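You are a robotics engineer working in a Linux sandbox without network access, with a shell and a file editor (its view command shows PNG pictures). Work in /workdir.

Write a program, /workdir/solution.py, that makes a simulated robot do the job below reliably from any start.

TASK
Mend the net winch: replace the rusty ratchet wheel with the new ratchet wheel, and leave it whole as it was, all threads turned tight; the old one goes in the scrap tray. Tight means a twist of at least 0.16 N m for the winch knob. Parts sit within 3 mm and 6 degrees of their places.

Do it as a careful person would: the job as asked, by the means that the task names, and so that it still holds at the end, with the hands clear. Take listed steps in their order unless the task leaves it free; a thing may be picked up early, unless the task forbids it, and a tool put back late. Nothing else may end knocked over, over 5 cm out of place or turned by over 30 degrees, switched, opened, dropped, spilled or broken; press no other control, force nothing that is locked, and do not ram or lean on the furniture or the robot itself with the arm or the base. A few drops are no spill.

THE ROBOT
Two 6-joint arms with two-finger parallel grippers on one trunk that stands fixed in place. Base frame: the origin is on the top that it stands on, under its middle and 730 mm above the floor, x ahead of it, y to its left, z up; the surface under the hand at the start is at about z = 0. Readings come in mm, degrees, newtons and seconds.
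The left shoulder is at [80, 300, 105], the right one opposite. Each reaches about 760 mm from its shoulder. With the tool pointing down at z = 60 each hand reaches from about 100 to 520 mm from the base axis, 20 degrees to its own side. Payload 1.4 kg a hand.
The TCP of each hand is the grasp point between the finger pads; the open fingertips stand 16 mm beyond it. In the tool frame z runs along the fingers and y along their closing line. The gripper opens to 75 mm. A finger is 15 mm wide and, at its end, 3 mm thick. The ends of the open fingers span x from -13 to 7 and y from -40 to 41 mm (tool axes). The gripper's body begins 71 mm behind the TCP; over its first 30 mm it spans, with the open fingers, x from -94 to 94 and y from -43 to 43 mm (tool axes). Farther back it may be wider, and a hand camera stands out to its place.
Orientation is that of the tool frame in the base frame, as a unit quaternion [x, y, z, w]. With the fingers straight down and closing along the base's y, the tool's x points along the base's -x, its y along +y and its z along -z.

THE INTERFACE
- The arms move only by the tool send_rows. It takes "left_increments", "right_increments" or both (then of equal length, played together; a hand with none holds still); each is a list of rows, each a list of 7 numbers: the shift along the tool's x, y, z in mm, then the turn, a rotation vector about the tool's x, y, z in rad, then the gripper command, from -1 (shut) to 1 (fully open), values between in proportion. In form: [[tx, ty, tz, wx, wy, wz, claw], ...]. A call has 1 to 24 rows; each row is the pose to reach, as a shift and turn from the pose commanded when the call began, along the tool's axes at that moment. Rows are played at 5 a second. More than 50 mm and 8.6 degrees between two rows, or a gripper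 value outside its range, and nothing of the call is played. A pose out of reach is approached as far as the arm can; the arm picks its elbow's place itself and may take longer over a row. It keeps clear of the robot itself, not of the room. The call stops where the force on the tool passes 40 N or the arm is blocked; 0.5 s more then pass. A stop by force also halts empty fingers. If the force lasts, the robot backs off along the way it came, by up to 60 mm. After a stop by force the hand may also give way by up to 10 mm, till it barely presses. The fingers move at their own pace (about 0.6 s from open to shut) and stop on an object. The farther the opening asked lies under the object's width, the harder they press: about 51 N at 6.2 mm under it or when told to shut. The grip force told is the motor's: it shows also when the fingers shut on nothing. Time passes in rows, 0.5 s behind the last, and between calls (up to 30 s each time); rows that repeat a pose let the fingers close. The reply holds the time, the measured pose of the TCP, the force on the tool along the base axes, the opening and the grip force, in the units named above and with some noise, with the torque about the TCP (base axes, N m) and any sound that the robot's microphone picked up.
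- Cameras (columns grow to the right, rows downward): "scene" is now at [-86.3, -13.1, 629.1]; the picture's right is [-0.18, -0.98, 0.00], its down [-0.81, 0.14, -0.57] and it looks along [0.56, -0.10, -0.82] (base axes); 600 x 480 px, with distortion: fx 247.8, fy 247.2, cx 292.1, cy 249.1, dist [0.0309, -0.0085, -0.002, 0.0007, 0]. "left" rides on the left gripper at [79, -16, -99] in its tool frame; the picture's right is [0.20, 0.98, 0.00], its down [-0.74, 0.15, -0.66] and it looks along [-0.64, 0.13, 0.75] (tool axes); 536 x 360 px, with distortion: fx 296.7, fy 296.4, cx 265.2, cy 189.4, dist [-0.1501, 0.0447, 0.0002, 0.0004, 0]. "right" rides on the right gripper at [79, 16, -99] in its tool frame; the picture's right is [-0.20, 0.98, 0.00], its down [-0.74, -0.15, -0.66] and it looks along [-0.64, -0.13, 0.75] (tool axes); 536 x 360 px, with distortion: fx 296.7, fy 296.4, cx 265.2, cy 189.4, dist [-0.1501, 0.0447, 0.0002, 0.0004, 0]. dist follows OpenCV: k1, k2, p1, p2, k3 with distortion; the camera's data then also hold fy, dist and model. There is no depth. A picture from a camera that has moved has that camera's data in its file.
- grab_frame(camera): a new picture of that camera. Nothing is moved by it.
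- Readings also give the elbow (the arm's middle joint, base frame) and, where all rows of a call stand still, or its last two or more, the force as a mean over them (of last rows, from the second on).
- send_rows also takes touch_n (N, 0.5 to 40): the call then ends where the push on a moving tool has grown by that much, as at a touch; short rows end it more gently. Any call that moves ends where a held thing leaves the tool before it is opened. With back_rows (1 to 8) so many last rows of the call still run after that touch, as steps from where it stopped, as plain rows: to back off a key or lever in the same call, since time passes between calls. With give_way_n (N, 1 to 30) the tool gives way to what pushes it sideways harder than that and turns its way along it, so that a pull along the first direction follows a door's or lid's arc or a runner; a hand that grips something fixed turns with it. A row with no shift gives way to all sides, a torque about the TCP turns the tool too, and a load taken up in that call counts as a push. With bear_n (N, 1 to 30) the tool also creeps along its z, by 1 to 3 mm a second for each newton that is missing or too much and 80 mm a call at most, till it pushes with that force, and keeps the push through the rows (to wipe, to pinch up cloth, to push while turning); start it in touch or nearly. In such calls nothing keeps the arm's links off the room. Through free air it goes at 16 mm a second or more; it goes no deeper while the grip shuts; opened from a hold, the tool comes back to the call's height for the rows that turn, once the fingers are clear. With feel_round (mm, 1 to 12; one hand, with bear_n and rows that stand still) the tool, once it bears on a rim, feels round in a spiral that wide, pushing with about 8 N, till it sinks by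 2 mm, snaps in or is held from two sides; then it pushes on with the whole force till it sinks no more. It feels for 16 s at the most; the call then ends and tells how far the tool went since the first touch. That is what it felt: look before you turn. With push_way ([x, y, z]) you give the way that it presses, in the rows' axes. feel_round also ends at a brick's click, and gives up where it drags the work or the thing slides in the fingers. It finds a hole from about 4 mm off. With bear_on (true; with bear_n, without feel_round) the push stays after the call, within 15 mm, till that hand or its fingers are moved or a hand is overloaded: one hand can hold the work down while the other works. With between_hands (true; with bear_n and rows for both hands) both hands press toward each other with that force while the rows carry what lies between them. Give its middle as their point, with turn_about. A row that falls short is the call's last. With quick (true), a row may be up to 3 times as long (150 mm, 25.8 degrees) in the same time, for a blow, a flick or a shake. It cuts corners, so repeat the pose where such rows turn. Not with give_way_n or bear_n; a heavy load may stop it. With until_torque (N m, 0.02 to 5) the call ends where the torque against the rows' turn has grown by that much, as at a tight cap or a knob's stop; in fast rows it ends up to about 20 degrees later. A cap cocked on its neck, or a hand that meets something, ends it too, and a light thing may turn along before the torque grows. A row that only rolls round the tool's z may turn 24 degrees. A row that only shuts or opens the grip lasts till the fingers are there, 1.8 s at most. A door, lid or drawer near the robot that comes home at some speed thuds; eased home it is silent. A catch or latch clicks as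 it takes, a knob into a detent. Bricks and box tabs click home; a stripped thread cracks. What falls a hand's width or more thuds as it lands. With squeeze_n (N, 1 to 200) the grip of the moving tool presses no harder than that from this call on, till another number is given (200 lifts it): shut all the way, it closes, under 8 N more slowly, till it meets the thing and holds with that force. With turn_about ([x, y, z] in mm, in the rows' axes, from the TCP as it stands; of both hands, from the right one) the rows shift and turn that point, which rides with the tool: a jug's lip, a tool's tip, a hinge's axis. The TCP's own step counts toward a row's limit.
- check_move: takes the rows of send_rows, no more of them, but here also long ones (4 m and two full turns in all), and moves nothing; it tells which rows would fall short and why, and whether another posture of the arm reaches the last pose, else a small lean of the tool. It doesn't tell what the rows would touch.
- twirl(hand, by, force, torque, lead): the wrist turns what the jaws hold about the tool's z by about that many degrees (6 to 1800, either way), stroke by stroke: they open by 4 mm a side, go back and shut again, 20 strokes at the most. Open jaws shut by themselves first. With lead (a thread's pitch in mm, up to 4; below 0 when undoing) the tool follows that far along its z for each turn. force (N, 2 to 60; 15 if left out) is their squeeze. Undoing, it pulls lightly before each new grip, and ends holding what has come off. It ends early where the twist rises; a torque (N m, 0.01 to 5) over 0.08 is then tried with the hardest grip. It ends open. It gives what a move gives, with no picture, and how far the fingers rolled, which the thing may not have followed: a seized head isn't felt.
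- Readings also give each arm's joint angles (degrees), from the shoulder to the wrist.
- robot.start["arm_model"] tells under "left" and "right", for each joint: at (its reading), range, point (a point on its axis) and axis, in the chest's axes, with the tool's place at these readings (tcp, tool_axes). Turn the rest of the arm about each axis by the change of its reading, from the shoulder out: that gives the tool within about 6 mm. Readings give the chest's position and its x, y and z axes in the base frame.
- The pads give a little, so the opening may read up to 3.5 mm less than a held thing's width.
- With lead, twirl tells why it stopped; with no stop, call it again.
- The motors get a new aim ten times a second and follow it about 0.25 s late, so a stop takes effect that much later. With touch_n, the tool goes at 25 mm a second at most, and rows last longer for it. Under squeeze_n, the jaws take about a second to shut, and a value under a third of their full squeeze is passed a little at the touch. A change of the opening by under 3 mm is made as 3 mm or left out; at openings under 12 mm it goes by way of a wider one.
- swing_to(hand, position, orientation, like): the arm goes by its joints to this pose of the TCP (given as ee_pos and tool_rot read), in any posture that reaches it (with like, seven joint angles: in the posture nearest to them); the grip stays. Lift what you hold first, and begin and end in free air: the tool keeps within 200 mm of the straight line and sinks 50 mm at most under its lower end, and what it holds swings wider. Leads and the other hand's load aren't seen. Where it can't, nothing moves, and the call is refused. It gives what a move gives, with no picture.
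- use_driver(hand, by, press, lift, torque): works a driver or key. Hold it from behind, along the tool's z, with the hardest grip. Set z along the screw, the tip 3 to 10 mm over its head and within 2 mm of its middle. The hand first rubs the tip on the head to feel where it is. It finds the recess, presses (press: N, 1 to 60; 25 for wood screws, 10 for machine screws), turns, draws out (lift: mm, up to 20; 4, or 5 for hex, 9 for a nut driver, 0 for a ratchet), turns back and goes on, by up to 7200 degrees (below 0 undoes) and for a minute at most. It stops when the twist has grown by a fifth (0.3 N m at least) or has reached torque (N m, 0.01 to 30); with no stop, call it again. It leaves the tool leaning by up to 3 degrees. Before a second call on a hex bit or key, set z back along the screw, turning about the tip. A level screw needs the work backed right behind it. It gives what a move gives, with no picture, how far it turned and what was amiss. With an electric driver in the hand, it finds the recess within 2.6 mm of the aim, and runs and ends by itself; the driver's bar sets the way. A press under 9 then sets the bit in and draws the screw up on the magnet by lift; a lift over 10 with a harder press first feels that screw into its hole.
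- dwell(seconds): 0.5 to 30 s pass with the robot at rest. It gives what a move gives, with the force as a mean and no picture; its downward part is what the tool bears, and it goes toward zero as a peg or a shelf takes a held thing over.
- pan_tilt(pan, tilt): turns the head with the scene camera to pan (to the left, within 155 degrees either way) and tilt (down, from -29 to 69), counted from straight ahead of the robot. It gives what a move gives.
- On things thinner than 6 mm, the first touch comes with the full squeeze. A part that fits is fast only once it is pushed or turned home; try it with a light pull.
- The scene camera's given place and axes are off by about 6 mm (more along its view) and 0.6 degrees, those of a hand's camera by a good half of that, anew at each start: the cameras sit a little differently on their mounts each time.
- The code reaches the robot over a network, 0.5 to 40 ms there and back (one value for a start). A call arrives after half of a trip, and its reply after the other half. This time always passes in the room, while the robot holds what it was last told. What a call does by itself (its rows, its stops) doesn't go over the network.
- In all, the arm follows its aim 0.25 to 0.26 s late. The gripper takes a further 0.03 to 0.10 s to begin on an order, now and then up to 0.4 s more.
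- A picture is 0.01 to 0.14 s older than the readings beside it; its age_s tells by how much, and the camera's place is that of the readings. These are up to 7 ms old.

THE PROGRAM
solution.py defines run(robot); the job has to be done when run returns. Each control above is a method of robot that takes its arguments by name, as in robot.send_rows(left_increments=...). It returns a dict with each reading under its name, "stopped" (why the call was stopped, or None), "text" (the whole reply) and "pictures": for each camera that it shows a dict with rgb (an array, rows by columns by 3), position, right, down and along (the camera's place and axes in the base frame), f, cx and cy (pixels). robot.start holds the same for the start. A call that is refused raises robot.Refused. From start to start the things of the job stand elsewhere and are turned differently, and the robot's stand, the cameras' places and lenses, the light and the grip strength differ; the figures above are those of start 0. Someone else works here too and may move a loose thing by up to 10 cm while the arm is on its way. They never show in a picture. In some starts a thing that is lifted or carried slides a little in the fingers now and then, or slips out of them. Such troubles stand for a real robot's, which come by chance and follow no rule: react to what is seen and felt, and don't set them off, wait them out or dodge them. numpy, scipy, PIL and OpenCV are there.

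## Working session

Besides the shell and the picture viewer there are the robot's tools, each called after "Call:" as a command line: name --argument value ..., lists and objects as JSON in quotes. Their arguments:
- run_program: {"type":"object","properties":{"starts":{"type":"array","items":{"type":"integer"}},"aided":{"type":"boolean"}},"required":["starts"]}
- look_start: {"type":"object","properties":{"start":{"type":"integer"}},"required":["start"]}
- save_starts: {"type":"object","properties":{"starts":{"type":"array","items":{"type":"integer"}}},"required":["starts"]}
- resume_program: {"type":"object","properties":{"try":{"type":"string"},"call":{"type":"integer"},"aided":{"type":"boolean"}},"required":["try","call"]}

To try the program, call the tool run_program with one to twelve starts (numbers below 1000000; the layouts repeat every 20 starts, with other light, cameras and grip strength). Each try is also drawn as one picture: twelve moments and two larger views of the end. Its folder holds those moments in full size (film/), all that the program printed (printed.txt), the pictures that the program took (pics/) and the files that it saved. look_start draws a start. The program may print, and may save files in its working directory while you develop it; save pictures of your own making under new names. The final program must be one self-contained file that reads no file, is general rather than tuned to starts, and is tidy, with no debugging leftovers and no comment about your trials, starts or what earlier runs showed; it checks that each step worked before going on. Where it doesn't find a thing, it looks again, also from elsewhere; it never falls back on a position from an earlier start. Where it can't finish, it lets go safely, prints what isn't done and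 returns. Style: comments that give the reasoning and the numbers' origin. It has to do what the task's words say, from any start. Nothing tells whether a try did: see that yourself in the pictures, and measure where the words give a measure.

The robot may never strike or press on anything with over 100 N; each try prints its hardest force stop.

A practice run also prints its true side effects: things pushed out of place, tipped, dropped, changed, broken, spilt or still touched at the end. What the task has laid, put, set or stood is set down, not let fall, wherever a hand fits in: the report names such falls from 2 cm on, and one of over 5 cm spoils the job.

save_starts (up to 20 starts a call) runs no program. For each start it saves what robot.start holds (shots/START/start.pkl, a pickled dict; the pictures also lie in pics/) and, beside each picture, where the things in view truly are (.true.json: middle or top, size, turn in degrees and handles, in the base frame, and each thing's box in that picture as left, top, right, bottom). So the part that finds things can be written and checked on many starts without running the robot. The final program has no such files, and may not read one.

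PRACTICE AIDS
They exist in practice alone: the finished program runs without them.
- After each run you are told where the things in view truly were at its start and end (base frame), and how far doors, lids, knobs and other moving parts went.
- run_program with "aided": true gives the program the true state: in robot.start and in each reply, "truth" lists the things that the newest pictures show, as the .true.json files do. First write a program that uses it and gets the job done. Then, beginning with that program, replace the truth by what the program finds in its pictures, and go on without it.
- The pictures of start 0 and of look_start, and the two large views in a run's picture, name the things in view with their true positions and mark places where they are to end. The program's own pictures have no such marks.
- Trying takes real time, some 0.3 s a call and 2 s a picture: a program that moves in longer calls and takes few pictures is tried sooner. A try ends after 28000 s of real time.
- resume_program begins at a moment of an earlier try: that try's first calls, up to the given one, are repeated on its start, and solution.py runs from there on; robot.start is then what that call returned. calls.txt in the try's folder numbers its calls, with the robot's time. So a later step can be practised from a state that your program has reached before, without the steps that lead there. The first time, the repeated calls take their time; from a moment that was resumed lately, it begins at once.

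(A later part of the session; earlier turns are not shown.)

```bash
cd /workdir; cat src/5_*.py src/6_*.py
```

```text
# ---------------------------------------------------------------- where things are

SEEN = 0.25  # support from which a fit is trusted: right ones get 0.3 to 0.8, wrong ones under 0.15
STEP = 4.0  # of the overhead map
MAP = np.stack(np.meshgrid(np.arange(60, 540, STEP), np.arange(-560, 460, STEP), [0.0], indexing='ij'), -1)[:, :, 0]


def mean_over(values, shown, inner, outer):
    """Mean of a map's values over a ring round each cell, and the share of that ring that shows."""
    steps = np.arange(-int(outer / STEP), int(outer / STEP) + 1) * STEP
    radius = np.hypot(*np.meshgrid(steps, steps))
    ring = ((radius >= inner) & (radius <= outer)).astype(float)
    total, count = (cv2.filter2D(x * shown.astype(float), -1, ring, borderType=cv2.BORDER_CONSTANT) for x in (values, 1))
    return total / np.maximum(count, 1), np.abs(count) / ring.sum()


class Bench:
    """The hands and the things. The scene camera tells roughly where a thing is, the hand cameras exactly."""

    def __init__(self, robot):
        self.robot = robot
        self.hands = Hand(robot, 'left'), Hand(robot, 'right')
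        self.table = Body([Prism(rect(-300, 1200, -1200, 1200), -20, 0, 'wood', weight=0)], Pose())
        self.board = Body([Prism(rect(-150, 150, -330, 330), BOARD_TOP - 0.1, BOARD_TOP, 'board')], Pose())
        self.plate = Part('winch', plate_shape(), 90, 360)
        self.tray = Part('scrap tray', tray_shape(), 62, 90)
        # Tilts of 25 degrees and more keep the gripper's body off the shaft's top while it holds a low part.
        wheel = dict(radius=40, period=90, seat=35, width=21, low=9.5, depth=6, tilts=(27, 33, 38), weight=2.0)
        self.old = Part('rusty wheel', wheel_shape('rust', 'rust'), centre=(0, 0, 5), **wheel)
        self.new = Part('new wheel', wheel_shape('steel', 'bright'), centre=(0, 0, 5), **wheel)
        self.drum = Part('drum', drum_shape(), 27.5, 360, seat=41, bore=15, width=54, low=22, depth=13,
                         tilts=(36, 42, 30), weight=5.4, centre=(8, 0, 45))
        self.crank = Part('crank', crank_shape(), 23, 360, seat=54.3)
        self.knob = Part('knob', knob_shape(), 17.5, 0, seat=115, width=35, low=4.5, depth=5,
                         tilts=(12, 18, 24, 30), weight=0.2, centre=(0, 0, 7))
        self.parts = self.plate, self.tray, self.old, self.new, self.drum, self.crank, self.knob

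    def known(self):
        return [part for part in self.parts if part.place]

    def other(self, hand):
        return self.hands[hand is self.hands[0]]

    def riding(self, pose):
        """The parts that move with a pose."""
        return [part for part in self.known() if pose in part.pose.chain()]

    def scene(self):
        return [self.table, self.board, *self.known(), *[b for hand in self.hands for b in (hand.body, *hand.links())]]

    def in_tray(self, p):
        return self.tray.place and np.all(np.abs((p - self.tray.at()) @ self.tray.pose.R)[:2] < 45)

    def floor(self, p):
        """Height of what lies under a point: the board, the tray's floor or the table."""
        if self.in_tray(p):
            return self.tray.at()[2] + TRAY_FLOOR
        return BOARD_TOP if self.inset(p) > 0 else 0.0

    def inset(self, p):
        """How far points lie inside the board's outline."""
        return ([150, 330] - np.abs((p - self.board.at()) @ self.board.pose.R)[..., :2]).min(-1)

    def seat(self, part, yaw=0.0, z=None):
        """Note that a part is on the winch, at that yaw from the plate's; in its seat unless a height is given."""
        part.pose.parent, part.place = (self.drum if part is self.crank else self.plate).pose, 'winch'
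        part.pose.p, part.pose.R = (part.seat if z is None else z) * UP, rz(yaw)

    def seated(self, part):
        return part.place == 'winch' and part is not self.knob and abs(part.pose.p[2] - part.seat) < 3

    def askew(self, part):
        """Degrees by which a part on the winch is turned from how it belongs."""
        return wrap(part.yaw() - self.plate.yaw(), part.period)

    def stand(self, part, p, yaw):
        """Note that a part stands loose at p."""
        part.place = None
        z = 0.0 if part is self.plate else self.floor(p)
        part.pose.p, part.pose.R, part.pose.parent, part.place = np.r_[p[:2], z], rz(yaw), None, 'loose'

    # ------------------------------------------------------------ the scene camera

    def overview(self):
        pic = self.robot.grab_frame(camera='scene')['pictures']['scene']
        return View(pic, camera_pose(pic))

    def find_board(self, view):
        self.board.pose.p, best = np.array([310.0, -60, 0]), (0, None, 0)
        shifts, scene = square(240, 5), [self.table, self.board]
        shifts = shifts[np.abs(shifts[:, 0]) <= 90]
        for yaw in range(-12, 13, 2):
            self.board.pose.R = rz(yaw)
            scores = search(view, [self.board], scene, shifts, px=12, width=2.5)
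            best = max(best, (scores.max(), scores.argmax(), yaw), key=lambda b: b[0])
        self.board.pose.p, self.board.pose.R = self.board.pose.p + shifts[best[1]], rz(best[2])
        sets, _ = fit([(view, self.board)], self.scene(), {self.board.pose: doubt((20, 20, 0.01), (0.01, 0.01, 5))})
        return support(sets, self.board) > SEEN

    def suspects(self, view, part):
        """Up to three places, the likeliest first, where a blob of the part's colour and size is to be seen."""
        X = MAP + (BOARD_TOP + min(part.points[:, 2].max() / 2, 15)) * UP
        uv, rays = view.project(X), (X - view.eye()).reshape(-1, 3)
        logs = np.log(view.sample(uv) + 10)
        chroma = logs - logs.mean(-1, keepdims=True)
        others = [body for body in self.scene()[2:] if body not in self.riding(part.pose)]
        hidden = (cast(others, view.eye(), unit(rays))[1] >= 0).reshape(X.shape[:2])
        shown = view.inside(uv) & ~cv2.dilate(hidden.astype(np.uint8), np.ones((5, 5))).astype(bool)
        inset = self.inset(X)
        board = np.median(logs[shown & (inset > 15)], axis=0)
        # Hues are taken against the board's, which cancels the colour cast.
        chroma -= board - board.mean()
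        if part is self.plate:
            like = chroma[..., 2] - chroma[..., 0] > 0.3
        elif part is self.tray:
            like = chroma[..., 0] - chroma[..., 1] > 0.7
        else:
            # Neither board nor wood, nor the blend of the two along the board's edge.
            wood = np.median(chroma[shown & (inset < -10) & (inset > -40)], axis=0)
            blend = np.where(inset > 8, 0, np.clip(chroma @ wood / (wood @ wood), np.where(inset < -8, 0.7, 0), 1.4))
            odd = np.linalg.norm(chroma - blend[..., None] * wood, axis=-1)
            shade = np.where(inset > 8, np.abs((logs - board).mean(-1)), 0)
            like = np.clip((np.hypot(odd, 0.12 * shade) - 0.025) / 0.03, 0, 1)
        inside, share = mean_over(like, shown, 0, 0.9 * part.radius)
        score = (inside - 0.7 * mean_over(like, shown, 1.3 * part.radius, 1.7 * part.radius)[0]) * share ** 0.3
        score[(inset < -70) | (X[..., 0] > self.board.at()[0] + 165)] = 0  # the leaflet stands behind the board
        places = []
        while len(places) < 3 and score.max() > 0.25:
            places.append(MAP[np.unravel_index(score.argmax(), score.shape)])
            score[apart(MAP, places[-1]) < 2 * part.radius] = 0
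        return places

    def scan(self, view, part, reach, yaws):
        """Shift and turn a loose part to where its edges match the picture best."""
        bodies, scene, start, best = self.riding(part.pose), self.scene(), part.pose.R, (-1, None, None)
        pixel = np.linalg.norm(part.at() - view.eye()) / view.f
        step = max(1.2 * pixel, reach / 30)
        shifts = square(reach, step)
        for yaw in yaws:
            part.pose.R = rz(yaw) @ start
            scores = search(view, bodies, scene, shifts, px=5, width=max(1.5, 0.7 * step / pixel))
            best = max(best, (scores.max(), shifts[scores.argmax()], part.pose.R), key=lambda b: b[0])
        part.pose.p, part.pose.R = part.pose.p + best[1], best[2]

    def spot(self, view, part, not_at=()):
        """Find a loose part in a picture of the scene camera: by its colour, then by its edges."""
        before, part.place = (part.pose.p, part.pose.R), None
        for place in self.suspects(view, part):
            if any(apart(place, p) < 25 for p in not_at):
                continue
            self.stand(part, place, part.yaw())
            self.scan(view, part, part.radius, [0])
            if part.period:
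                self.scan(view, part, 6, np.arange(0, part.period, 4))
            bodies, free = self.riding(part.pose), {part.pose: doubt((8, 8, 0.01), (0.01, 0.01, 8))}
            sets, _ = fit([(view, body) for body in bodies], self.scene(), free, reaches=(5, 4, 3))
            if support(sets, *bodies) > SEEN:
                return True
        (part.pose.p, part.pose.R), part.place = before, None
        return False

    def survey(self):
        """Find the board, the winch and the tray; the head turns if they are not all in view."""
        for part in (self.old, self.drum, self.crank, self.knob):
            self.seat(part)
        for pan in (None, 0, 20, -20):
            if pan is not None:
                self.robot.pan_tilt(pan=pan, tilt=56)
            view = self.overview()
            if self.find_board(view) and self.spot(view, self.plate) and self.spot(view, self.tray):
                self.spot(view, self.new)  # an arm may hide it for now
                return
        raise Trouble('the winch, its board or the tray is not to be seen')

    # ------------------------------------------------------------ the hand cameras

    def align(self, hand, view, covariance):
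        """Turn the hand's estimate about its camera till the winch lies roughly where the picture has it."""
        eye, axes = view.pose.world()
        to = self.plate.at() + 60 * UP - eye
        J = np.c_[np.eye(3), np.cross(np.eye(3), eye + to - hand.tool.p).T]
        reach = np.clip(3 * np.sqrt(np.trace(J @ covariance @ J.T)), 6, 60)
        shifts = square(reach, 1.5) @ axes.T
        shift = shifts[search(view, self.riding(self.plate.pose), self.scene(), shifts).argmax()]
        turn = rotvec(np.cross(unit(to + shift), unit(to)))
        hand.tool.p, hand.tool.R = eye + turn @ (hand.tool.p - eye), turn @ hand.tool.R

    def slide(self, hand, view):
        """Shift and turn the load between the pads to where its edges match best."""
        pose, best = hand.load.pose, (-1, None, None)
        shifts, start = square(16, 1.0)[:, [0, 2, 1]], pose.R
        for turn in np.radians(np.arange(-15, 16, 5)):
            pose.R = rotvec([0, turn, 0]) @ start
            scores = search(view, self.riding(hand.tool), self.scene(), shifts @ hand.tool.R.T, width=2)
            best = max(best, (scores.max(), shifts[scores.argmax()], pose.R), key=lambda b: b[0])
        pose.p, pose.R = pose.p + best[1], best[2]

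    def freedom(self, part):
        """How far a part may be from where it is thought to be."""
        if part is self.plate:
            return doubt((0.7, 0.7, 0.01), (0.01, 0.01, 0.5))  # it stands loose and is easily nudged
        if part.place == 'hand':
            return doubt((2.5, 0.7, 2.5), (1.5, 3, 1.5))
        if part.place == 'winch':
            return doubt((0.4, 0.4, 0.15 if self.seated(part) else 2), (0.2, 0.2, 3))  # the play of bores and squares
        return doubt((10, 10, 0.3), (0.1, 0.1, 10))

    def look(self, *hands, seek=None):
        """Fit the models to new pictures of those hands' cameras, and return the parts that were seen.

        It corrects the hands' poses, the winch if it is in view, the hands' loads and the part sought.
        """
        views = {hand: hand.picture() for hand in hands}
        free = {hand.tool: hand.before_look() for hand in hands}
        marks = self.plate.at() + np.outer([60, 100 if self.drum.place == 'winch' else 60], UP)
        facing = [hand for hand, view in views.items() if view.inside(view.project(marks), 20).any()]
        heads = [self.plate] * bool(facing) + [hand.load for hand in hands if hand.load]
        if seek and seek.place == 'loose' and seek not in heads:
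            heads.append(seek)
        groups = {head: self.riding(head.pose) for head in heads}
        parts = [part for group in groups.values() for part in group]
        free.update({part.pose: self.freedom(part) for part in parts})
        before = {pose: (pose.p, pose.R) for pose in free}
        expected = dict(before)
        for part in parts:
            if part.place == 'winch':
                z = part.seat if self.seated(part) else part.pose.p[2]
                expected[part.pose] = z * UP, rz(heading(part.pose.R[:, 0]))
        targets = [(view, part) for hand, view in views.items() for part in parts
                   if hand in facing or part not in groups.get(self.plate, ())]
        for hand in facing:
            self.align(hand, views[hand], free[hand.tool])
        missing = [head for head in heads if head is seek]
        # What is not found near its place is sought as far off as someone may have moved it.
        for reach in (25, 115):
            for head in missing:
                head.pose.p, head.pose.R = before[head.pose]
                if head.place == 'hand':
                    holder = next(hand for hand in hands if hand.load is head)
                    self.slide(holder, views[holder])
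                else:
                    self.sweep(views[facing[0] if head is self.plate else hands[0]], head, reach)
                    free[head.pose] = doubt((10, 10, 0.01 if head is self.plate else 0.3), (0.01, 0.01, 10))
                expected[head.pose] = head.pose.p, head.pose.R
            rough = missing or min(hand.looks for hand in hands) < 2
            sets, after = fit(targets, self.scene(), free, (12, 8, 5, 3) if rough else (7, 4, 3), expected)
            missing = [head for head in heads if support(sets, *groups[head]) < SEEN]
            if not missing:
                break
        for pose in (part.pose for head in missing for part in groups[head]):
            pose.p, pose.R = before[pose]
        for hand in hands:
            if any(head not in missing and head.place != 'hand' for head in heads):
                hand.after_look(after[hand.tool])
            hand.update()
        return {part for head in heads if head not in missing for part in groups[head] if support(sets, part) > SEEN * 0.8}

    def sweep(self, view, part, reach):
        """Search a hand camera's picture for a loose part within that reach, and find how it is turned."""
        yaw, wheel = part.yaw(), part in (self.old, self.new)
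        self.scan(view, part, reach, (0, 7.5, 15) if wheel else [0])
        if wheel:
            # The teeth look the same every 22.5 degrees; once they are matched, the hub alone decides.
            self.scan(view, part, 4, np.arange(-10, 11, 2.5))
            fit([(view, part)], self.scene(), {part.pose: doubt((5, 5, 2), (1, 1, 5))}, reaches=(5, 3))
            self.scan(view, part, 0, np.arange(0, 90, 22.5))
        elif part.period:
            self.scan(view, part, 4, np.arange(-30, 31, 5) if reach < 50 else np.arange(0, part.period, 5))
        self.stand(part, part.at(), yaw + wrap(part.yaw() - yaw, part.period or 360))

    def on_shaft(self, hand, part):
        """Whether a part that was let fall hangs on the shaft; if so, its height and yaw are noted."""
        last, yaw, part.place = part.at(), part.yaw() - self.plate.yaw(), None
        self.look(hand)
        view, best, heights = hand.picture(), (-1, 0, 0), np.arange(part.seat, SHAFT_TOP)
        for turn in np.arange(-45, 46, 3) if part.period else [0]:
            self.seat(part, yaw + turn)
            scores = search(view, self.riding(part.pose), self.scene(), np.outer(heights - part.seat, UP))
            best = max(best, (scores.max(), yaw + turn, heights[scores.argmax()]))
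        self.seat(part, *best[1:])
        if part in self.look(hand):
            return True
        self.stand(part, last, yaw + self.plate.yaw())
        return False
# ---------------------------------------------------------------- choosing grips, places and ways

FREE_AT = 124.0  # height of the knob's foot where its thread ends; above that it only rests on the shaft
CLEAR = SHAFT_TOP + 12  # a part whose foot is this high is off the shaft, for all errors of the arm


class Room:
    """The free space of one hand as things stand. Every point of a thing counts as the top of a column."""

    def __init__(self, bench, hand, ignore=(), alone=False):
        self.hand, self.board = hand, bench.board
        carried, other = bench.riding(hand.tool), bench.other(hand)
        bases = [h.kin.points[0] * [1, 1, 0] + 35 * ahead(a) + 130 * UP for h in bench.hands for a in range(0, 360, 20)]
        self.tops = np.vstack([part.cloud() for part in bench.known() if part not in (*carried, *ignore)] + bases)
        self.arm = None if alone else other.balls(other.q)
        self.load = np.zeros((0, 4))
        for part in carried:
            p, R = part.pose.world()
            foot = np.vstack([part.points[::2] * [1, 1, 0], 0 * UP]) @ R.T + p
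            self.load = np.vstack([self.load, np.c_[(foot - hand.tool.p) @ hand.tool.R, np.full(len(foot), 3.0)]])

    def clearance(self, q):
        centres, radii = self.hand.balls(q, self.load)
        z = centres[:, 2]
        gap = np.hypot(cdist(centres[:, :2], self.tops[:, :2]), np.maximum(z[:, None] - self.tops[:, 2], 0)).min(1)
        # The leaflet leans back from 30 mm behind the board. The board's height is sure, so it gets 12 mm credit.
        behind = ((centres - self.board.at()) @ self.board.pose.R)[:, 0]
        gap = np.minimum.reduce([gap, 180 + z / 4 - behind, z - BOARD_TOP + 12])
        if self.arm:
            gap = np.minimum(gap, (cdist(centres, self.arm[0]) - self.arm[1]).min(1) - 10)
        return (gap - radii).min()

    def admits(self, tip, R, gap=4.0, margin=5.0):
        """Whether a pose is in reach and that far from everything."""
        q = self.hand.solve(tip, R, margin=margin)
        return q is not None and self.clearance(q) >= gap

    def detours(self, q):
        """That posture, and others above it and drawn back from it."""
        hand = self.hand
        p, R, _ = hand.true_pose(q)
        tip, found = p + R @ TIP, [q]
        out = ahead(hand.bearing(tip))
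        for up, back in ((40, 0), (90, 0), (145, 0), (15, 70), (50, 70), (110, 70), (30, 140), (-60, 90)):
            if tip[2] + up < 240 and hand.distance(tip) - back > 130:
                for lean in (0, 20) if hand.load is None else (0,):
                    via = hand.solve(tip + up * UP - back * out, rotvec(np.radians(lean) * np.cross(out, UP)) @ R, q)
                    if via is not None:
                        found.append(via)
                        break
        return found

    def rows_between(self, a, b):
        """Rows that the step between two postures takes, at 200 mm and 38 degrees a second."""
        (p0, R0, _), (p1, R1, _) = self.hand.kin.forward(a), self.hand.kin.forward(b)
        return max(np.linalg.norm(p1 - p0) / 40, np.degrees(np.linalg.norm(logrot(R0.T @ R1))) / 7.5, np.abs(b - a).max() / 14)

    def way_to(self, goal):
        """The shortest joint path by such detours that keeps 20 mm from everything, less near its ends; or None."""
        hand, start = self.hand, self.hand.q
        ends = [(hand.kin.forward(q)[0], self.clearance(q)) for q in (start, goal)]

        def free(q):
            p = hand.kin.forward(q)[0]
            return self.clearance(q) >= min(20, *[gap - 3 + 0.1 * np.linalg.norm(p - end) for end, gap in ends])

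        lasts = self.detours(goal)
        routes = [(start, a, b, goal) for a in self.detours(start) for b in lasts]
        timed = [([self.rows_between(a, b) for a, b in zip(route, route[1:])], route) for route in routes]
        refusals = 0
        for rows, route in sorted(timed, key=lambda t: sum(t[0])):
            fine = [q for n, a, b in zip(rows, route, route[1:]) if n > 1e-6 for q in np.linspace(a, b, 2 * int(n + 1) + 1)[1:]]
            if refusals < 6 and all(map(free, fine)):
                if hand.allows(fine[1::2] or [goal]):
                    return fine[1::2] or [goal]
                refusals += 1
        return None


class Grip:
    """A way to hold a part: the hand, the tool's heading from the part's yaw, the tool's tilt, and the
    height that the arm must have to spare above the shaft, in case the part slides down in the fingers."""

    def __init__(self, hand, part, offset, tilt, spare=6.0):
        self.hand, self.part, self.offset, self.tilt, self.spare = hand, part, offset, tilt, spare
        # From this far back the fingertips are above the part, wherever someone may have pushed it.
        self.standoff = 110 if part.place == 'loose' and part.weight > 3 else 65 if part.period else 40

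    def pose(self, foot, yaw, back=0.0):
        """Fingertip place and tool axes for the part standing there, or so far back along the fingers."""
        t, R = np.radians(self.tilt), pointing(yaw + self.offset, self.tilt)
        height = self.part.low + 6.5 * np.sin(t)  # the fingertips are 13 mm wide
        return foot + height * UP + self.part.depth * np.tan(t) * ahead(yaw + self.offset) - back * R[:, 2], R

    def natural(self, p):
        """The part's yaw at which the tool heads straight away from its shoulder."""
        return self.hand.bearing(p) - self.offset

    def yaw_on_top(self, shaft, yaw):
        """The yaw nearest to the seat's at which the arm can hold the part above the shaft, or None."""
        if self.hand.solve(*self.pose(shaft + (self.part.seat + 25) * UP, yaw), margin=5) is not None:
            for share in (0, 0.35, 0.7, 1):
                top = yaw + share * wrap(self.natural(shaft) - yaw)
                if self.hand.solve(*self.pose(shaft + (CLEAR + self.spare) * UP, top)) is not None:
                    return top
        return None

    def swing(self, room, shaft):
        """For the knob: how far the hand can turn it to either side of its natural yaw; 0 if under 65 degrees."""
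        for half in (100, 90, 80, 72, 65):
            if all(room.admits(*self.pose(shaft + (FREE_AT + 1) * UP, self.natural(shaft) + side * half), margin=3)
                   for side in (-1, 1)):
                return half
        return 0


class Planner:
    def __init__(self, bench):
        self.bench = bench

    def at_winch(self, hand):
        """The room for work on the winch: the grips are made to pass its parts, and the other hand makes way."""
        return Room(self.bench, hand, self.bench.riding(self.bench.plate.pose), alone=True)

    def stroke(self, grip):
        """Half the turn of a stroke on the knob; a grip that just had its 65 degrees surely has 55."""
        return max(grip.swing(self.at_winch(grip.hand), self.bench.plate.at()), 55)

    def seat_yaws(self, grip):
        """The part's yaw in its seat and above the shaft, if that grip can put it on or take it off; or None."""
        part, plate, room = grip.part, self.bench.plate, self.at_winch(grip.hand)
        shaft, natural = plate.at(), grip.natural(plate.at())
        if not part.period:
            yaws = [natural] * bool(grip.swing(room, shaft))
        elif part.place == 'winch':
            yaws = [part.yaw()]
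        else:
            yaws = sorted(plate.yaw() + np.arange(0, 360, part.period), key=lambda yaw: abs(wrap(yaw - natural)))[:2]
        for yaw in yaws:
            top = grip.yaw_on_top(shaft, yaw)
            backs = 0, grip.standoff if part.place == 'winch' else 40
            if top is not None and all(room.admits(*grip.pose(shaft + part.seat * UP, yaw, back), margin=3)
                                       for back in backs):
                return yaw, top
        return None

    def grip(self, part, goal):
        """The most comfortable grip that can take the part from where it is to the winch, the tray or aside."""
        bench, foot, options = self.bench, part.at(), []
        end = (bench.tray if goal == 'tray' else bench.plate).at()
        for hand in bench.hands:
            straight = hand.bearing(foot) - part.yaw()
            # Wheels by the flats of the hub; the drum with the crank pointing out between the fingers.
            offsets = {90: np.arange(0, 360, 90), 360: np.arange(-36, 37, 12), 0: straight + np.arange(-90, 91, 30)}
            for offset in offsets[part.period]:
                for rank, tilt in enumerate(part.tilts):
                    cost = abs(wrap(offset - straight)) / 40 + rank / 2 + (hand.distance(foot) + hand.distance(end)) / 100
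                    cost += part.period == 360 and abs(offset) > 30
                    if abs(wrap(offset - straight)) < 115:
                        options.append((cost, Grip(hand, part, offset, tilt, spare=20)))
                        options.append((cost + 1.5, Grip(hand, part, offset, tilt)))
        for _, grip in sorted(options, key=lambda option: option[0]):
            hand = grip.hand
            if 'winch' in (part.place, goal) and self.seat_yaws(grip) is None:
                continue
            if goal == 'tray' and hand.solve(*grip.pose(end + 60 * UP, grip.natural(end))) is None:
                continue
            if part.place == 'winch':
                return grip
            room = Room(bench, hand, bench.riding(part.pose), alone=True)
            poses = [grip.pose(foot, part.yaw(), back) for back in np.linspace(grip.standoff, 0, 3)]
            if all(room.admits(*pose) for pose in poses) and hand.allows([hand.solve(*pose) for pose in poses]):
                return grip
        raise Trouble(f'no hand can take the {part.name} where it is')

    def stand_at(self, grip, places):
        """The first of the places, with a yaw, at which the hand can set its load down and let go."""
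        hand, room, empty = grip.hand, Room(self.bench, grip.hand, alone=True), Room(self.bench, grip.hand, alone=True)
        empty.load = empty.load[:0]
        for p in places:
            for turn in (0, -25, 25, -50, 50):
                yaw = grip.natural(p) + turn
                tip, R = hand.carrying_to(p, yaw)
                if all(room.admits(tip + away, R, gap=7) for away in (0, 45 * UP)) and empty.admits(tip - 60 * R[:, 2], R, gap=10):
                    return p, yaw
        raise Trouble(f'there is no room to set the {grip.part.name} down')

    def free_places(self, grip):
        """Places on the board for a part, best first: far from all else, and out of the hands' ways to the winch."""
        bench, shaft = self.bench, self.bench.plate.at()
        places = square(320, 20) @ bench.board.pose.R.T + bench.board.at() + BOARD_TOP * UP
        places = places[bench.inset(places) > grip.part.radius + 12]
        gap = cdist(places[:, :2], Room(bench, grip.hand).tops[:, :2]).min(1) - grip.part.radius
        lanes = np.vstack([np.linspace(hand.kin.points[0], p, 25) for hand in bench.hands for p in (shaft, bench.tray.at())
                           if p is shaft or hand.side == 'left'])
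        lane = cdist(places[:, :2], lanes[:, :2]).min(1)
        cost = (apart(places, shaft) + 2 * np.abs(grip.hand.distance(places) - 350)
                + 4 * np.maximum(90 - gap, 0) + 4 * np.maximum(140 - lane, 0))
        if grip.part is bench.knob:
            cost += 3 * np.maximum(places[:, 1] - shaft[1], 0)  # the left side is kept for the drum
        return [places[k] for k in np.argsort(cost) if gap[k] > 30 and not bench.in_tray(places[k])][:40]
```

```bash
cd /workdir; sed -n 1,290p src/7_*.py
```

```text
# ---------------------------------------------------------------- the job

PITCH = 1.5  # of the knob's thread, from how the knob rises in the pictures
TIGHT = 0.3  # N m to aim for: about what the knob takes to undo, and safely over the 0.16 asked
ASKEW = 3.5  # the 6 degrees allowed, less what a picture may be wrong by


class Job:
    def __init__(self, robot):
        self.bench = Bench(robot)
        self.planner, self.grip = Planner(self.bench), None

    # ------------------------------------------------------------ getting about

    def travel(self, hand, tip, R):
        goal = hand.solve(tip, R, margin=1)
        for _ in range(3):
            path = None if goal is None else Room(self.bench, hand).way_to(goal)
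            if path is None:
                raise Trouble(f'the {hand.side} hand has no free way to {np.round(tip)}')
            arrived = hand.follow(path)
            hand.check_hold()
            if arrived:
                return
        raise Trouble(f'the {hand.side} hand keeps being stopped on its way')

    def retire(self, hand):
        """Draw a hand back and outward, where it is out of the other's way and hides little of the board."""
        yaw = -25 * hand.mirror
        tip = hand.kin.points[0] * [1, 1, 0] + 240 * ahead(yaw) + 160 * UP
        if np.linalg.norm(hand.tip() - tip) > 40:
            self.travel(hand, tip, pointing(yaw, 15))

    def watch(self, hand, p=None, distance=150):
        """Bring an empty hand to where its camera sees a point (the shaft) from the side, across the other's view."""
        p, other = self.bench.plate.at() if p is None else p, self.bench.other(hand)
        room, bearing, options = Room(self.bench, hand), hand.bearing(p), []
        across = heading(other.tool.R[:, 1]) if other.load else bearing
        for turn in (0, -20, 20, -40, 40, -60, 60):
            for further in (0, 35, 70):
                cost = abs(turn) + further + max(abs(wrap(bearing + turn - across, 180)) - 35, 0) * 2
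                options.append((cost, bearing + turn, distance + further))
        for _, yaw, back in sorted(options):
            tip, R = p * [1, 1, 0] - back * ahead(yaw) + 150 * UP, pointing(yaw, 25)
            if hand.distance(tip) > 140 and room.admits(tip, R, gap=25):
                self.travel(hand, tip, R)
                return True
        return False

    def get_bearings(self, hand):
        """Before a hand first comes near anything, it learns from the winch how its readings err."""
        for attempt in range(4):
            if hand.looks or self.watch(hand, distance=150 + 20 * attempt) and self.bench.plate in self.bench.look(hand):
                return
            self.find(self.bench.plate)
        raise Trouble(f'the {hand.side} hand does not see the winch')

    def find(self, part, not_at=()):
        """Look for a loose part all over the bench: from above with the arms drawn back, then from the hands."""
        bench, last = self.bench, part.at()
        for hand in bench.hands:
            self.retire(hand)
        if bench.spot(bench.overview(), part, not_at):
            return
        for p in [last, *(bench.board.at() + bench.board.pose.R @ [x, y, 0] for y in (-220, 0, 220) for x in (-70, 70))]:
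            hand = min((hand for hand in bench.hands if hand.load is None), key=lambda hand: hand.distance(p))
            self.retire(bench.other(hand))
            bench.stand(part, p, part.yaw())
            if self.watch(hand, p, 90) and part in bench.look(hand, seek=part):
                return
        part.place = None
        raise Trouble(f'the {part.name} is nowhere to be seen')

    # ------------------------------------------------------------ taking and setting down

    def approach(self, part, goal):
        """Bring a hand close before a part, choosing the grip anew till a look from there bears it out."""
        bench, not_at = self.bench, []
        for _ in range(8):
            if part.place is None:
                self.find(part, not_at)
            grip = self.planner.grip(part, goal)
            hand, p, yaw = grip.hand, part.at(), part.yaw()
            self.retire(bench.other(hand))
            self.get_bearings(hand)
            self.travel(hand, *grip.pose(p, yaw, grip.standoff))
            if part not in bench.look(hand, seek=part):
                if part.place == 'winch':
                    raise Slipped(f'the {part.name} is not to be seen on the winch')
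                not_at, part.place = [*not_at, p], None
            elif apart(part.at(), p) < 20 and abs(wrap(part.yaw() - yaw)) < 10:
                return grip
        raise Trouble(f'the {part.name} cannot be approached')

    def take(self, part, goal):
        """Grip a part where it stands; returns the grip once the fingers' opening shows that they hold it."""
        for _ in range(4):
            grip = self.approach(part, goal)
            hand, p, yaw = grip.hand, part.at(), part.yaw()
            hand.move(grip.pose(p, yaw, back=35 if part.period else 20), pace=18)
            if part in self.bench.look(hand, seek=part) and apart(part.at(), p) < 8 and abs(wrap(part.yaw() - yaw)) < 10:
                tip, R = grip.pose(part.at(), part.yaw())
                hand.move((tip, R), pace=12)
                for _ in range(3):
                    if np.linalg.norm(hand.tip() - tip) > 1.6:
                        hand.nudge(tip, R)
                hand.shut()
                if abs(hand.opening - part.width) < 3:
                    return grip
            self.let_go(hand)
        raise Trouble(f'the fingers do not get hold of the {part.name}')

    def hold(self, grip, yaw):
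        """Note that the part now goes with the hand: the pads have centred it and squared it up."""
        hand, part = grip.hand, grip.part
        part.pose.ride_on(hand.tool)
        part.pose.R = grip.pose(part.at(), yaw)[1].T @ rz(yaw)
        part.pose.p[1], part.place, hand.load, self.grip = 0, 'hand', part, grip

    def let_go(self, hand):
        """Open the fingers without letting the arm spring, and draw them back."""
        part, hand.load = hand.load, None
        if part:
            part.pose.ride_on(None)
            part.place = 'loose'
        hand.relax(claw=1.0)
        tip, R = hand.tip(), hand.tool.R
        for back in (60, 45, 30, 20, 12):
            if hand.solve(tip - back * R[:, 2], R, hand.q, margin=0.5) is not None:
                hand.move((tip - back * R[:, 2], R), pace=20)
                return

    def lower(self, hand, p, yaw):
        """Lower the load till its foot rests at about p; aiming 8 mm deeper presses with some 3 N. Returns its height."""
        for deeper in (8, 16):
            hand.move(hand.carrying_to(p - deeper * UP, yaw), pace=7, free=False)
            hand.check_hold()
            if hand.load.at()[2] > p[2] - deeper + 4:
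                break
        return hand.load.at()[2]

    def set_down(self, grip, goal):
        """Carry the load to the tray or to a free place on the board, and stand it there."""
        bench, hand, part = self.bench, grip.hand, grip.part
        for _ in range(5):
            if goal == 'tray':
                places, before = [bench.tray.at() + TRAY_FLOOR * UP], bench.tray.at()
            else:
                places = self.planner.free_places(grip)
            p, yaw = self.planner.stand_at(grip, places)
            self.travel(hand, *hand.carrying_to(p + (45 if goal == 'tray' else 20) * UP, yaw))
            if goal != 'tray':
                break
            if bench.tray not in bench.look(hand, seek=bench.tray):
                self.find(bench.tray)
            elif apart(bench.tray.at(), before) < 30:
                p = bench.tray.at() + TRAY_FLOOR * UP
                hand.move(hand.carrying_to(p + 32 * UP, yaw))
                break
        else:
            raise Trouble('the tray cannot be approached')
        self.lower(hand, p, yaw)
        p = part.at()
        self.let_go(hand)
        bench.stand(part, p, yaw)
        if part not in bench.look(hand, seek=part):
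            raise Slipped(f'the {part.name} does not stand where it was put')

    # ------------------------------------------------------------ off the shaft and onto it

    def draw_off(self, grip, yaw, top):
        """Slide the held part up the shaft, and go on only when the picture shows it clear of it."""
        hand, part, shaft = grip.hand, grip.part, self.bench.plate.at()
        z = part.at()[2]
        stops = [(z + 25, yaw), (z + 70, top), (CLEAR, top)] if abs(top - yaw) > 1 else [(CLEAR, top)]
        hand.move(*[hand.carrying_to(shaft + z * UP, yaw) for z, yaw in stops], pace=12, free=False)
        for _ in range(4):
            hand.check_hold()
            if part not in self.bench.look(hand):
                raise Trouble(f'the {part.name} is not to be seen in the hand')
            if part.at()[2] - part.radius * np.sin(np.radians(lean_of(part.pose.world()[1]))) > SHAFT_TOP + 6:
                return
            self.raise_load(hand, CLEAR + 4)
        raise Trouble(f'the {part.name} does not come off the shaft')

    def raise_load(self, hand, z):
        """Lift the load upright to that height; at the end of the arm's reach, leaning the tool outward gains more."""
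        p = np.r_[hand.load.at()[:2], z]
        tip, R = hand.carrying_to(p, hand.load.yaw())
        for lean in (0, 4, 8, 12):
            turn = rotvec(np.radians(lean) * np.cross(ahead(hand.bearing(p)), UP))
            pose = p + turn @ (tip - p) + hand.load.radius * np.sin(np.radians(lean)) * UP, turn @ R
            if hand.solve(*pose, hand.q, margin=1) is not None:
                return hand.move(pose, pace=8, free=False)
        raise Trouble(f'the {hand.side} hand cannot lift the {hand.load.name} any higher')

    def off_centre(self, part):
        """Level step from the mouth of a held part's bore to the shaft's axis."""
        p, R = part.pose.world()
        return (self.bench.plate.at() - p - part.bore * R[:, 2]) * [1, 1, 0]

    def thread_on(self, grip, yaw):
        """Bring the held part's bore over the shaft by sight, and feel it in."""
        bench, hand, part = self.bench, grip.hand, grip.part
        touch = SHAFT_TOP - part.bore

        def pose(z, aside=0.0):
            return hand.carrying_to(bench.plate.at() + z * UP + aside, yaw)

        def look():
            hand.check_hold()
            if not {bench.plate, part} <= bench.look(*eyes):
                raise Trouble(f'the {part.name} and the shaft are not both to be seen')

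        self.travel(hand, *pose(CLEAR + 4))
        other = bench.other(hand)
        eyes = (hand, other) if self.watch(other) else (hand,)
        look()
        for attempt in range(6):
            if np.linalg.norm(self.off_centre(part)) > 3:
                hand.move(pose(max(part.at()[2], touch + 5)), pace=8)
            hand.move(pose(touch + 3), pace=5)
            look()
            for _ in range(4):
                if np.linalg.norm(self.off_centre(part)) > 0.35:
                    hand.nudge(*pose(min(part.at()[2], touch + 3)), part.pose.p + part.bore * part.pose.R[:, 2], 0.4)
            hand.move(pose(touch - 1), pose(touch - 8), pace=3, free=False)
            if part.at()[2] > touch - 3:
                # It rests on the shaft's top: rub round in a widening spiral.
                look()
                turns = np.linspace(0, 3, 37)
                spiral = [pose(touch - 8, (0.3 + 0.8 * t) * ahead(360 * t)) for t in turns]
                for first in range(0, 36, 12):
                    if part.at()[2] > touch - 3:
                        hand.move(*spiral[first:first + 13], free=False)
            hand.check_hold()
            if part.at()[2] < touch - 3:
                return
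            hand.move(pose(touch + 6), free=False)
        raise Trouble(f'the {part.name} does not go on the shaft')

    def slide_home(self, grip, yaw, top):
        """Run a wheel or the drum down the shaft to its seat."""
        bench, hand, part = self.bench, grip.hand, grip.part
        stops = [(part.seat + 70, top), (part.seat + 20, yaw)]
        hand.move(*[hand.carrying_to(bench.plate.at() + z * UP, yaw) for z, yaw in stops], pace=12, free=False)
        hand.check_hold()
        bench.look(hand)
        fitting = yaw + wrap(bench.new.yaw() - yaw, 90) if part is bench.drum else yaw
        # The drum's square socket has 3 degrees of play on the hub; off by more, it stops 15 mm short.
        seat = bench.plate.at() + part.seat * UP
        for turn in (0, 3, -3, 6, -6, 10, -10):
            hand.move(hand.carrying_to(seat + 19 * UP, fitting + turn), free=False)
            if self.lower(hand, seat, fitting + turn) < part.seat + 4:
                break
        else:
            raise Trouble(f'the {part.name} does not go down to its seat')
        if abs(wrap(part.yaw() - yaw)) > 2:
            hand.move(hand.carrying_to(seat - 2 * UP, yaw), pace=8, free=False)
        yaw = part.yaw()
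        self.let_go(hand)
        bench.seat(part, yaw - bench.plate.yaw())
        if part not in bench.look(hand):
            raise Slipped(f'the {part.name} is not to be seen in its seat')
        if abs(bench.askew(bench.crank if part is bench.drum else part)) > ASKEW:
            raise Trouble(f'the {part.name} sits askew')

    # ------------------------------------------------------------ the knob

    def turning(self, grip, start, end, z, rise=0.0, step=15.0, hop=0.0):
        """Joint path that turns the fingers about the shaft, between yaws counted from the natural one."""
        hand, shaft, path = grip.hand, self.bench.plate.at(), [grip.hand.q]
        for share in np.linspace(0, 1, int(abs(end - start) / step) + 2):
            height = z + share * rise + hop * min(1, 5 * share, 5 * (1 - share))
            pose = grip.pose(shaft + height * UP, grip.natural(shaft) + start + share * (end - start))
            path.append(hand.solve(*pose, path[-1] if share else None, margin=0))
            if path[-1] is None:
                raise Trouble(f'the {hand.side} hand cannot turn the knob')
        return path[2:]

    def fingers_yaw(self, grip):
        return wrap(heading(grip.hand.tool.R[:, 1]) - 90 - grip.hand.bearing(self.bench.plate.at()))

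    def regrip(self, grip, yaw):
        """Rows that open the fingers, swing them round the knob to that yaw, and shut them.

        The soft arm strays in a brisk swing, so the fingers go high and wide, lest they drag the crank along.
        """
        hand, wide, z = grip.hand, claw_for(62), self.bench.knob.at()[2] + 0.5
        aims = hand.lead(self.turning(grip, self.fingers_yaw(grip), yaw, z, step=20, hop=max(FREE_AT - z, 0)))
```

```bash
cd /workdir; sed -n 290,540p src/7_*.py; cat dev/go.py dev/build.sh dev/full.py
```

```text
        aims = hand.lead(self.turning(grip, self.fingers_yaw(grip), yaw, z, step=20, hop=max(FREE_AT - z, 0)))
        return [hand.aim, *aims, aims[-1], aims[-1]], [wide] * (len(aims) + 2) + [claw_for(self.bench.knob.width - 7)]

    def stroke(self, grip, start, end, press=0.0):
        """Take a new grip on the knob at one yaw and turn it briskly to the other."""
        hand, knob = grip.hand, self.bench.knob
        aims, claws = self.regrip(grip, start)
        z = knob.at()[2]
        rise = min(PITCH * (end - start) / 360, max(FREE_AT - z, 0))
        path = self.turning(grip, start, end, z, rise)
        turn = hand.lead(path, -press * UP, aims[-1]) + hand.lead(path[-1:], 0 * UP, path[-1])
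        hand.send(aims + turn, claws + claws[-1:] * len(turn), quick=True)
        self.check_knob(hand)
        knob.pose.p = knob.pose.p + rise * UP

    def check_knob(self, hand):
        if abs(hand.opening - self.bench.knob.width) > 3:
            raise Slipped('the knob is not between the fingers')

    def knob_height(self, hand):
        if self.bench.knob not in self.bench.look(hand):
            raise Slipped('the knob is not to be seen on the shaft')
        return self.bench.knob.at()[2]

    def unscrew(self, grip):
        """Undo the knob till a light pull lifts it."""
        hand, knob, half = grip.hand, grip.part, self.planner.stroke(grip)
        hand.follow(self.turning(grip, self.fingers_yaw(grip), 45, knob.at()[2], step=6), free=False)
        for count in range(1, 30):
            # The last stroke ends at the natural yaw, where the arm has the height to lift the knob.
            last = (FREE_AT - knob.at()[2]) * 360 / PITCH < half
            self.stroke(grip, -half, 0 if last else half)
            if count % 4 == 0:
                self.knob_height(hand)
            if last:
                # A pull of 4 N lifts a free knob by 9 mm and a held one by under 1 mm.
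                tip, R = hand.tip(), hand.tool.R
                hand.move((tip + 10 * UP, R), pace=6, free=False)
                if hand.tip()[2] > tip[2] + 5:
                    knob.pose.p = knob.pose.p + (hand.tip()[2] - tip[2]) * UP
                    return
                hand.move((tip, R), free=False)
        raise Trouble('the knob does not come off its thread')

    def screw_on(self, grip):
        """Run the knob down its thread briskly to within a turn of the crank, then slowly till it is tight."""
        bench, hand, knob = self.bench, grip.hand, grip.part
        z, shaft, room = self.knob_height(hand), bench.plate.at(), self.planner.at_winch(hand)
        # The steeper the tool, the smaller the circle that the wrist has to go.
        steep = (Grip(hand, knob, grip.offset, tilt) for tilt in knob.tilts)
        tilt, grip = grip.tilt, next((other for other in steep if other.swing(room, shaft)), grip)
        if grip.tilt != tilt:
            hand.relax(claw=claw_for(62))
            hand.move(grip.pose(knob.at(), grip.natural(shaft) + self.fingers_yaw(grip)), pace=12)
            z = self.knob_height(hand)
        half = self.planner.stroke(grip)
        for count in range(1, 30):
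            spare = (z - knob.seat - 0.8) * 360 / PITCH
            if spare < 60:
                break
            self.stroke(grip, half, half - min(2 * half, spare), press=3 * (z > FREE_AT - 1.5))
            z = knob.at()[2]
            if count % 3 == 0 or z < knob.seat + 2:
                z = self.knob_height(hand)
        else:
            raise Trouble('the knob does not take the thread')
        if abs(bench.askew(bench.crank)) > ASKEW:
            self.let_go(hand)
            self.square_up()
            grip = self.take(knob, 'winch')
        self.tighten(grip)
        self.let_go(grip.hand)
        self.watch(grip.hand)
        if self.knob_height(grip.hand) > knob.seat + 1.5:
            raise Trouble('the knob jams before it is down')

    def square_up(self):
        """Turn the drum, and with it the crank and the wheel, back in line with the plate."""
        bench, drum = self.bench, self.bench.drum
        for _ in range(4):
            grip = self.take(drum, 'winch')
            yaw = drum.yaw() - bench.askew(bench.crank)
            grip.hand.move(grip.pose(drum.at(), yaw), pace=4, free=False)
            self.let_go(grip.hand)
            bench.seat(drum, yaw - bench.plate.yaw())
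            if bench.crank in bench.look(grip.hand) and abs(bench.askew(bench.crank)) < ASKEW - 1:
                return
        raise Trouble('the crank stays askew')

    def tighten(self, grip):
        """Turn the knob on in steps, ever smaller as its twist rises: by 0.013 N m a degree once it bears."""
        hand, knob, twists, rise = grip.hand, grip.part, [], 0.1
        half = self.planner.stroke(grip)
        for _ in range(8):
            hand.send(*self.regrip(grip, half), quick=True)
            yaw = half
            while yaw > 5 - half:
                step = min(14 if rise < 0.07 else 6 if rise < 0.15 else 2.5, yaw + half)
                hand.follow(self.turning(grip, yaw, yaw - step, knob.at()[2], step=7.5), free=False)
                self.check_knob(hand)
                # What the wrist shows while the knob runs free is its own friction.
                twists.append(hand.torque[2])
                yaw, rise = yaw - step, twists[-1] - min(np.percentile(twists, 25), 0.2)
                if rise > TIGHT:
                    return
        raise Trouble('the knob does not get tight')

    # ------------------------------------------------------------ the whole job

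    def take_off(self, grip):
        """Bring a part that the hand has gripped on the winch up and clear of the shaft."""
        part, shaft = grip.part, self.bench.plate.at()
        if part is self.bench.knob:
            self.unscrew(grip)
        yaw = part.yaw() if part.period else grip.natural(shaft)
        top = grip.yaw_on_top(shaft, yaw)
        self.hold(grip, yaw)
        self.draw_off(grip, yaw, grip.natural(shaft) if top is None else top)

    def put_on(self, grip):
        """Fit the part that the hand holds to the winch."""
        bench, hand, part = self.bench, grip.hand, grip.part
        yaws = self.planner.seat_yaws(grip) or self.planner.seat_yaws(Grip(hand, part, grip.offset, grip.tilt))
        if yaws is None:
            raise Trouble(f'the {part.name} cannot be brought to the shaft in this grip')
        self.thread_on(grip, yaws[1])
        if part is bench.knob:
            z = self.lower(hand, bench.plate.at() + FREE_AT * UP, yaws[1])
            hand.load = None
            bench.seat(part, z=z)
            hand.relax()
            self.retire(bench.other(hand))
            self.screw_on(grip)
        else:
            self.slide_home(grip, *yaws)

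    def carry(self, part, goal):
        """Take a part from where it is to the winch, to the tray, or aside."""
        grip = self.take(part, goal)
        if part.place == 'loose':
            yaw = part.yaw()
            self.hold(grip, yaw)
            grip.hand.move(grip.hand.carrying_to(part.at() + 25 * UP, yaw), pace=12)
            grip.hand.check_hold()
        elif goal != 'winch':
            self.take_off(grip)
        elif part is self.bench.knob:
            return self.screw_on(grip)
        else:
            yaw = part.yaw() + wrap(self.bench.plate.yaw() - part.yaw(), part.period)
            self.hold(grip, part.yaw())
            return self.slide_home(grip, yaw, yaw)
        return self.put_on(grip) if goal == 'winch' else self.set_down(grip, goal)

    def free_hands(self):
        """Set down what a hand still holds, on the shaft if it is threaded on it, and draw back."""
        for hand in self.bench.hands:
            part, shaft = hand.load, self.bench.plate.at()
            try:
                hand.check_hold()
                if part and apart(part.at(), shaft) < 5 and part.at()[2] + part.bore < SHAFT_TOP - 3:
                    self.lower(hand, shaft + part.seat * UP, part.yaw())
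                elif part:
                    if apart(part.at(), shaft) < 50 and part.at()[2] < CLEAR - 4:
                        self.raise_load(hand, CLEAR)
                    self.set_down(self.grip, 'aside')
            except Slipped:
                pass
            except Trouble:
                self.sink(hand)
            if hand.claw < 1:
                self.let_go(hand)

    def sink(self, hand):
        """The last resort with a load: away from the shaft, then straight down till it bears on something."""
        part, shaft = hand.load, self.bench.plate.at()
        try:
            if part and apart(part.at(), shaft) < 90 and part.at()[2] > SHAFT_TOP:
                hand.move((hand.tip() - 130 * ahead(hand.bearing(shaft)), hand.tool.R), pace=12, free=False)
            while part and part.at()[2] > 0:
                z = part.at()[2]
                hand.move((hand.tip() - 15 * UP, hand.tool.R), pace=8, free=False)
                if part.at()[2] > z - 7:
                    break
        except Trouble as trouble:
            print(f'The {part.name} cannot be set down properly: {trouble}')

    def locate(self, part):
        """After a mishap: see whether the part is on the shaft, or else where it stands."""
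        bench, last = self.bench, part.at()
        hand = min(bench.hands, key=lambda hand: hand.distance(last))
        self.retire(bench.other(hand))
        if apart(last, bench.plate.at()) < 30 and self.watch(hand) and bench.on_shaft(hand, part):
            return
        not_at = []
        for _ in range(3):
            if part.place:
                bench.stand(part, part.at(), part.yaw())
                if self.watch(hand, part.at(), 90) and part in bench.look(hand, seek=part):
                    return
                not_at.append(part.at())
            self.find(part, not_at)
        raise Trouble(f'the {part.name} does not stand upright anywhere')

    def achieve(self, part, goal):
        """One step of the job, begun anew from where the part is after a slip or any other trouble."""
        for attempts_left in range(5, -1, -1):
            try:
                return self.carry(part, goal)
            except Trouble as trouble:
                if not attempts_left:
                    raise
                print(f'Trying again: {trouble}')
            self.free_hands()
            self.locate(part)
            if part.place == 'loose' and (goal == 'aside' or goal == 'tray' and self.bench.in_tray(part.at())):
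                return None

    def work(self, to_do):
        bench = self.bench
        bench.survey()
        for part, goal in ((bench.knob, 'aside'), (bench.drum, 'aside'), (bench.old, 'tray'),
                           (bench.new, 'winch'), (bench.drum, 'winch'), (bench.knob, 'winch')):
            self.achieve(part, goal)
            to_do.pop(0)
        self.locate(bench.old)
        if not bench.in_tray(bench.old.at()):
            self.achieve(bench.old, 'tray')
        to_do.pop(0)


def run(robot):
    job = Job(robot)
    to_do = ['take the knob off', 'take the drum and crank off', 'put the rusty wheel in the tray',
             'fit the new wheel', 'put the drum and crank back', 'screw the knob on tight', 'check the tray']
    try:
        job.work(to_do)
    except (Trouble, robot.Refused) as trouble:
        print(f'Stopped: {trouble}')
    try:
        job.free_hands()
        for hand in job.bench.hands:
            job.retire(hand)
    except (Trouble, robot.Refused) as trouble:
        print(f'The hands are not clear: {trouble}')
    print('Not done: ' + ', '.join(to_do) if to_do else 'The winch is mended.')
def main(robot):
    run_job(robot)
#!/bin/bash
cd /workdir; (cat src/[1-9]_*.py; echo; echo "run_job = run"; cat dev/hooks.py dev/full.py "$@") > solution.py; python3 -m py_compile solution.py

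# ---------------- logging wrappers ----------------
TRUE = {'winch': 'winch plate', 'scrap tray': 'scrap tray', 'rusty wheel': 'rusty ratchet wheel', 'new wheel': 'new ratchet wheel',
        'drum': 'strap drum', 'crank': 'winch crank', 'knob': 'winch knob'}
MID = {'winch': (20, 0, 71), 'scrap tray': (0, 0, 14), 'rusty wheel': (0, 0, 10.4), 'new wheel': (0, 0, 10.4), 'drum': (0, 0, 36.6),
       'crank': (35, 0, 21.2), 'knob': (0, 0, 7)}
DEPTH = [0]
def say(*a): print('[%3d %3.0fs]' % (SPY.n, SPY.clock), ' ' * DEPTH[0], *a, flush=True)
def v(x, n=1): return '(' + ' '.join('%.*f' % (n, k) for k in np.ravel(x)) + ')'
def state(part):
    p, R = part.pose.world(); t = tr(TRUE[part.name])
    s = '%s %s/%.1f/%.1f' % (part.name[:5], v(p), part.yaw(), lean_of(R))
    if t: s += ' T-est %s/%.0f/%s' % (v(np.array(t['centre']) - p - R @ MID[part.name]), wrap(t['yaw'] - part.yaw(), part.period or 360), t['tilt'])
    return s
def nice(a):
    if isinstance(a, Part): return a.name
    if isinstance(a, Hand): return a.side
    if isinstance(a, Grip): return 'Grip(%s %s off %.0f tilt %.0f)' % (a.hand.side, a.part.name, a.offset, a.tilt)
    if isinstance(a, np.ndarray): return v(a) if a.size < 4 else '.'
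    if isinstance(a, float): return '%.1f' % a
    if isinstance(a, (tuple, list)): return '[%s]' % ','.join(map(nice, a[:3]))
    return str(a)
def traced(cls, name, ck=False):
    inner = getattr(cls, name)
    def outer(self, *a, **k):
        if ck:
            SPY.args = a; checkpoint((self, a), '%03d_%s' % (SPY.n, name))
        say(name, *map(nice, a), *['%s=%s' % (x, nice(y)) for x, y in k.items()])
        DEPTH[0] += 1
        try: return inner(self, *a, **k)
        except Trouble as e:
            say('!!', name, type(e).__name__, e); raise
        finally: DEPTH[0] -= 1
    setattr(cls, name, outer)
for name in dir(Job):
    if not name.startswith('_') and callable(getattr(Job, name)) and name not in ('off_centre', 'turning', 'fingers_yaw', 'regrip', 'check_knob', 'work', 'knob_height', 'hold'):
        traced(Job, name, ck=name in ('achieve', 'put_on', 'take_off', 'set_down', 'slide_home', 'screw_on', 'tighten', 'inspect'))
_fit = fit
def fit(*a, **k):
    global LAST
    out = _fit(*a, **k); LAST = out[0]
    return out
_look = Bench.look
def look(self, *hands, **k):
    before = [(h.tip(), h.tool.R) for h in hands]; t0 = time.process_time()
    seen = _look(self, *hands, **k)
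    bodies = list(dict.fromkeys(e.body for e in LAST))
    say('LOOK', *['%s d%s r%s' % (h.side[0], v(h.tip() - p), v(np.degrees(logrot(h.tool.R @ R.T)))) for h, (p, R) in zip(hands, before)],
        ' '.join('%s%s:%.2f' % ('' if b in seen else '~', b.name[:5], support(LAST, b)) for b in bodies), 'cpu %.1f' % (time.process_time() - t0))
    for b in bodies:
        if b in (self.plate, k.get('seek')) or b.place == 'hand' and b is not self.crank or b is self.knob or b is self.crank and self.drum.place == 'winch' and self.new.place == 'winch': say('       ', state(b))
    for i, view in enumerate(dict.fromkeys(e.view for e in LAST)): snap('look%d' % i, view, LAST)
    return seen
Bench.look = look
_spot = Bench.spot
def spot(self, view, part, *a, **k):
    ok = _spot(self, view, part, *a, **k); say('SPOT', ok, state(part))
    return ok
Bench.spot = spot
_send = Hand.send
def send(self, aims, *a, **k):
    ok = _send(self, aims, *a, **k)
    who = [f.name for f in traceback.extract_stack()[-4:-1] if f.name not in ('follow', 'outer')][-1]
    say('.', who, self.side[0], 'tip', v(self.tip()), 'aim-q', v(self.aim - self.q), 'F', v(self.force, 0), 'T', v(self.torque, 2), 'o %.1f' % self.opening,
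        state(self.load) if self.load else '')
    return ok
Hand.send = send
STEPS = lambda b: [(b.knob, 'aside'), (b.drum, 'aside'), (b.old, 'tray'), (b.new, 'winch'), (b.drum, 'winch'), (b.knob, 'winch')]
def resume(path):
    job, args = restore(path)
    H = globals()['Hand']; globals()['Hand'] = lambda *a: None
    fresh = Bench(None); globals()['Hand'] = H
    for a, b in zip(job.bench.parts, fresh.parts):
        a.__dict__.update({k: v for k, v in b.__dict__.items() if k not in ('pose', 'place')})
    for h in job.bench.hands: h.body = Body(hand_shape(h.opening, h.mirror), h.tool)
    return job, args
def steps(job, first, last=6):
    for part, goal in STEPS(job.bench)[first:last]:
        checkpoint((job, (part, goal)), '%03d_step' % SPY.n)
        job.carry(part, goal)
    checkpoint((job, ()), '%03d_end' % SPY.n)
```

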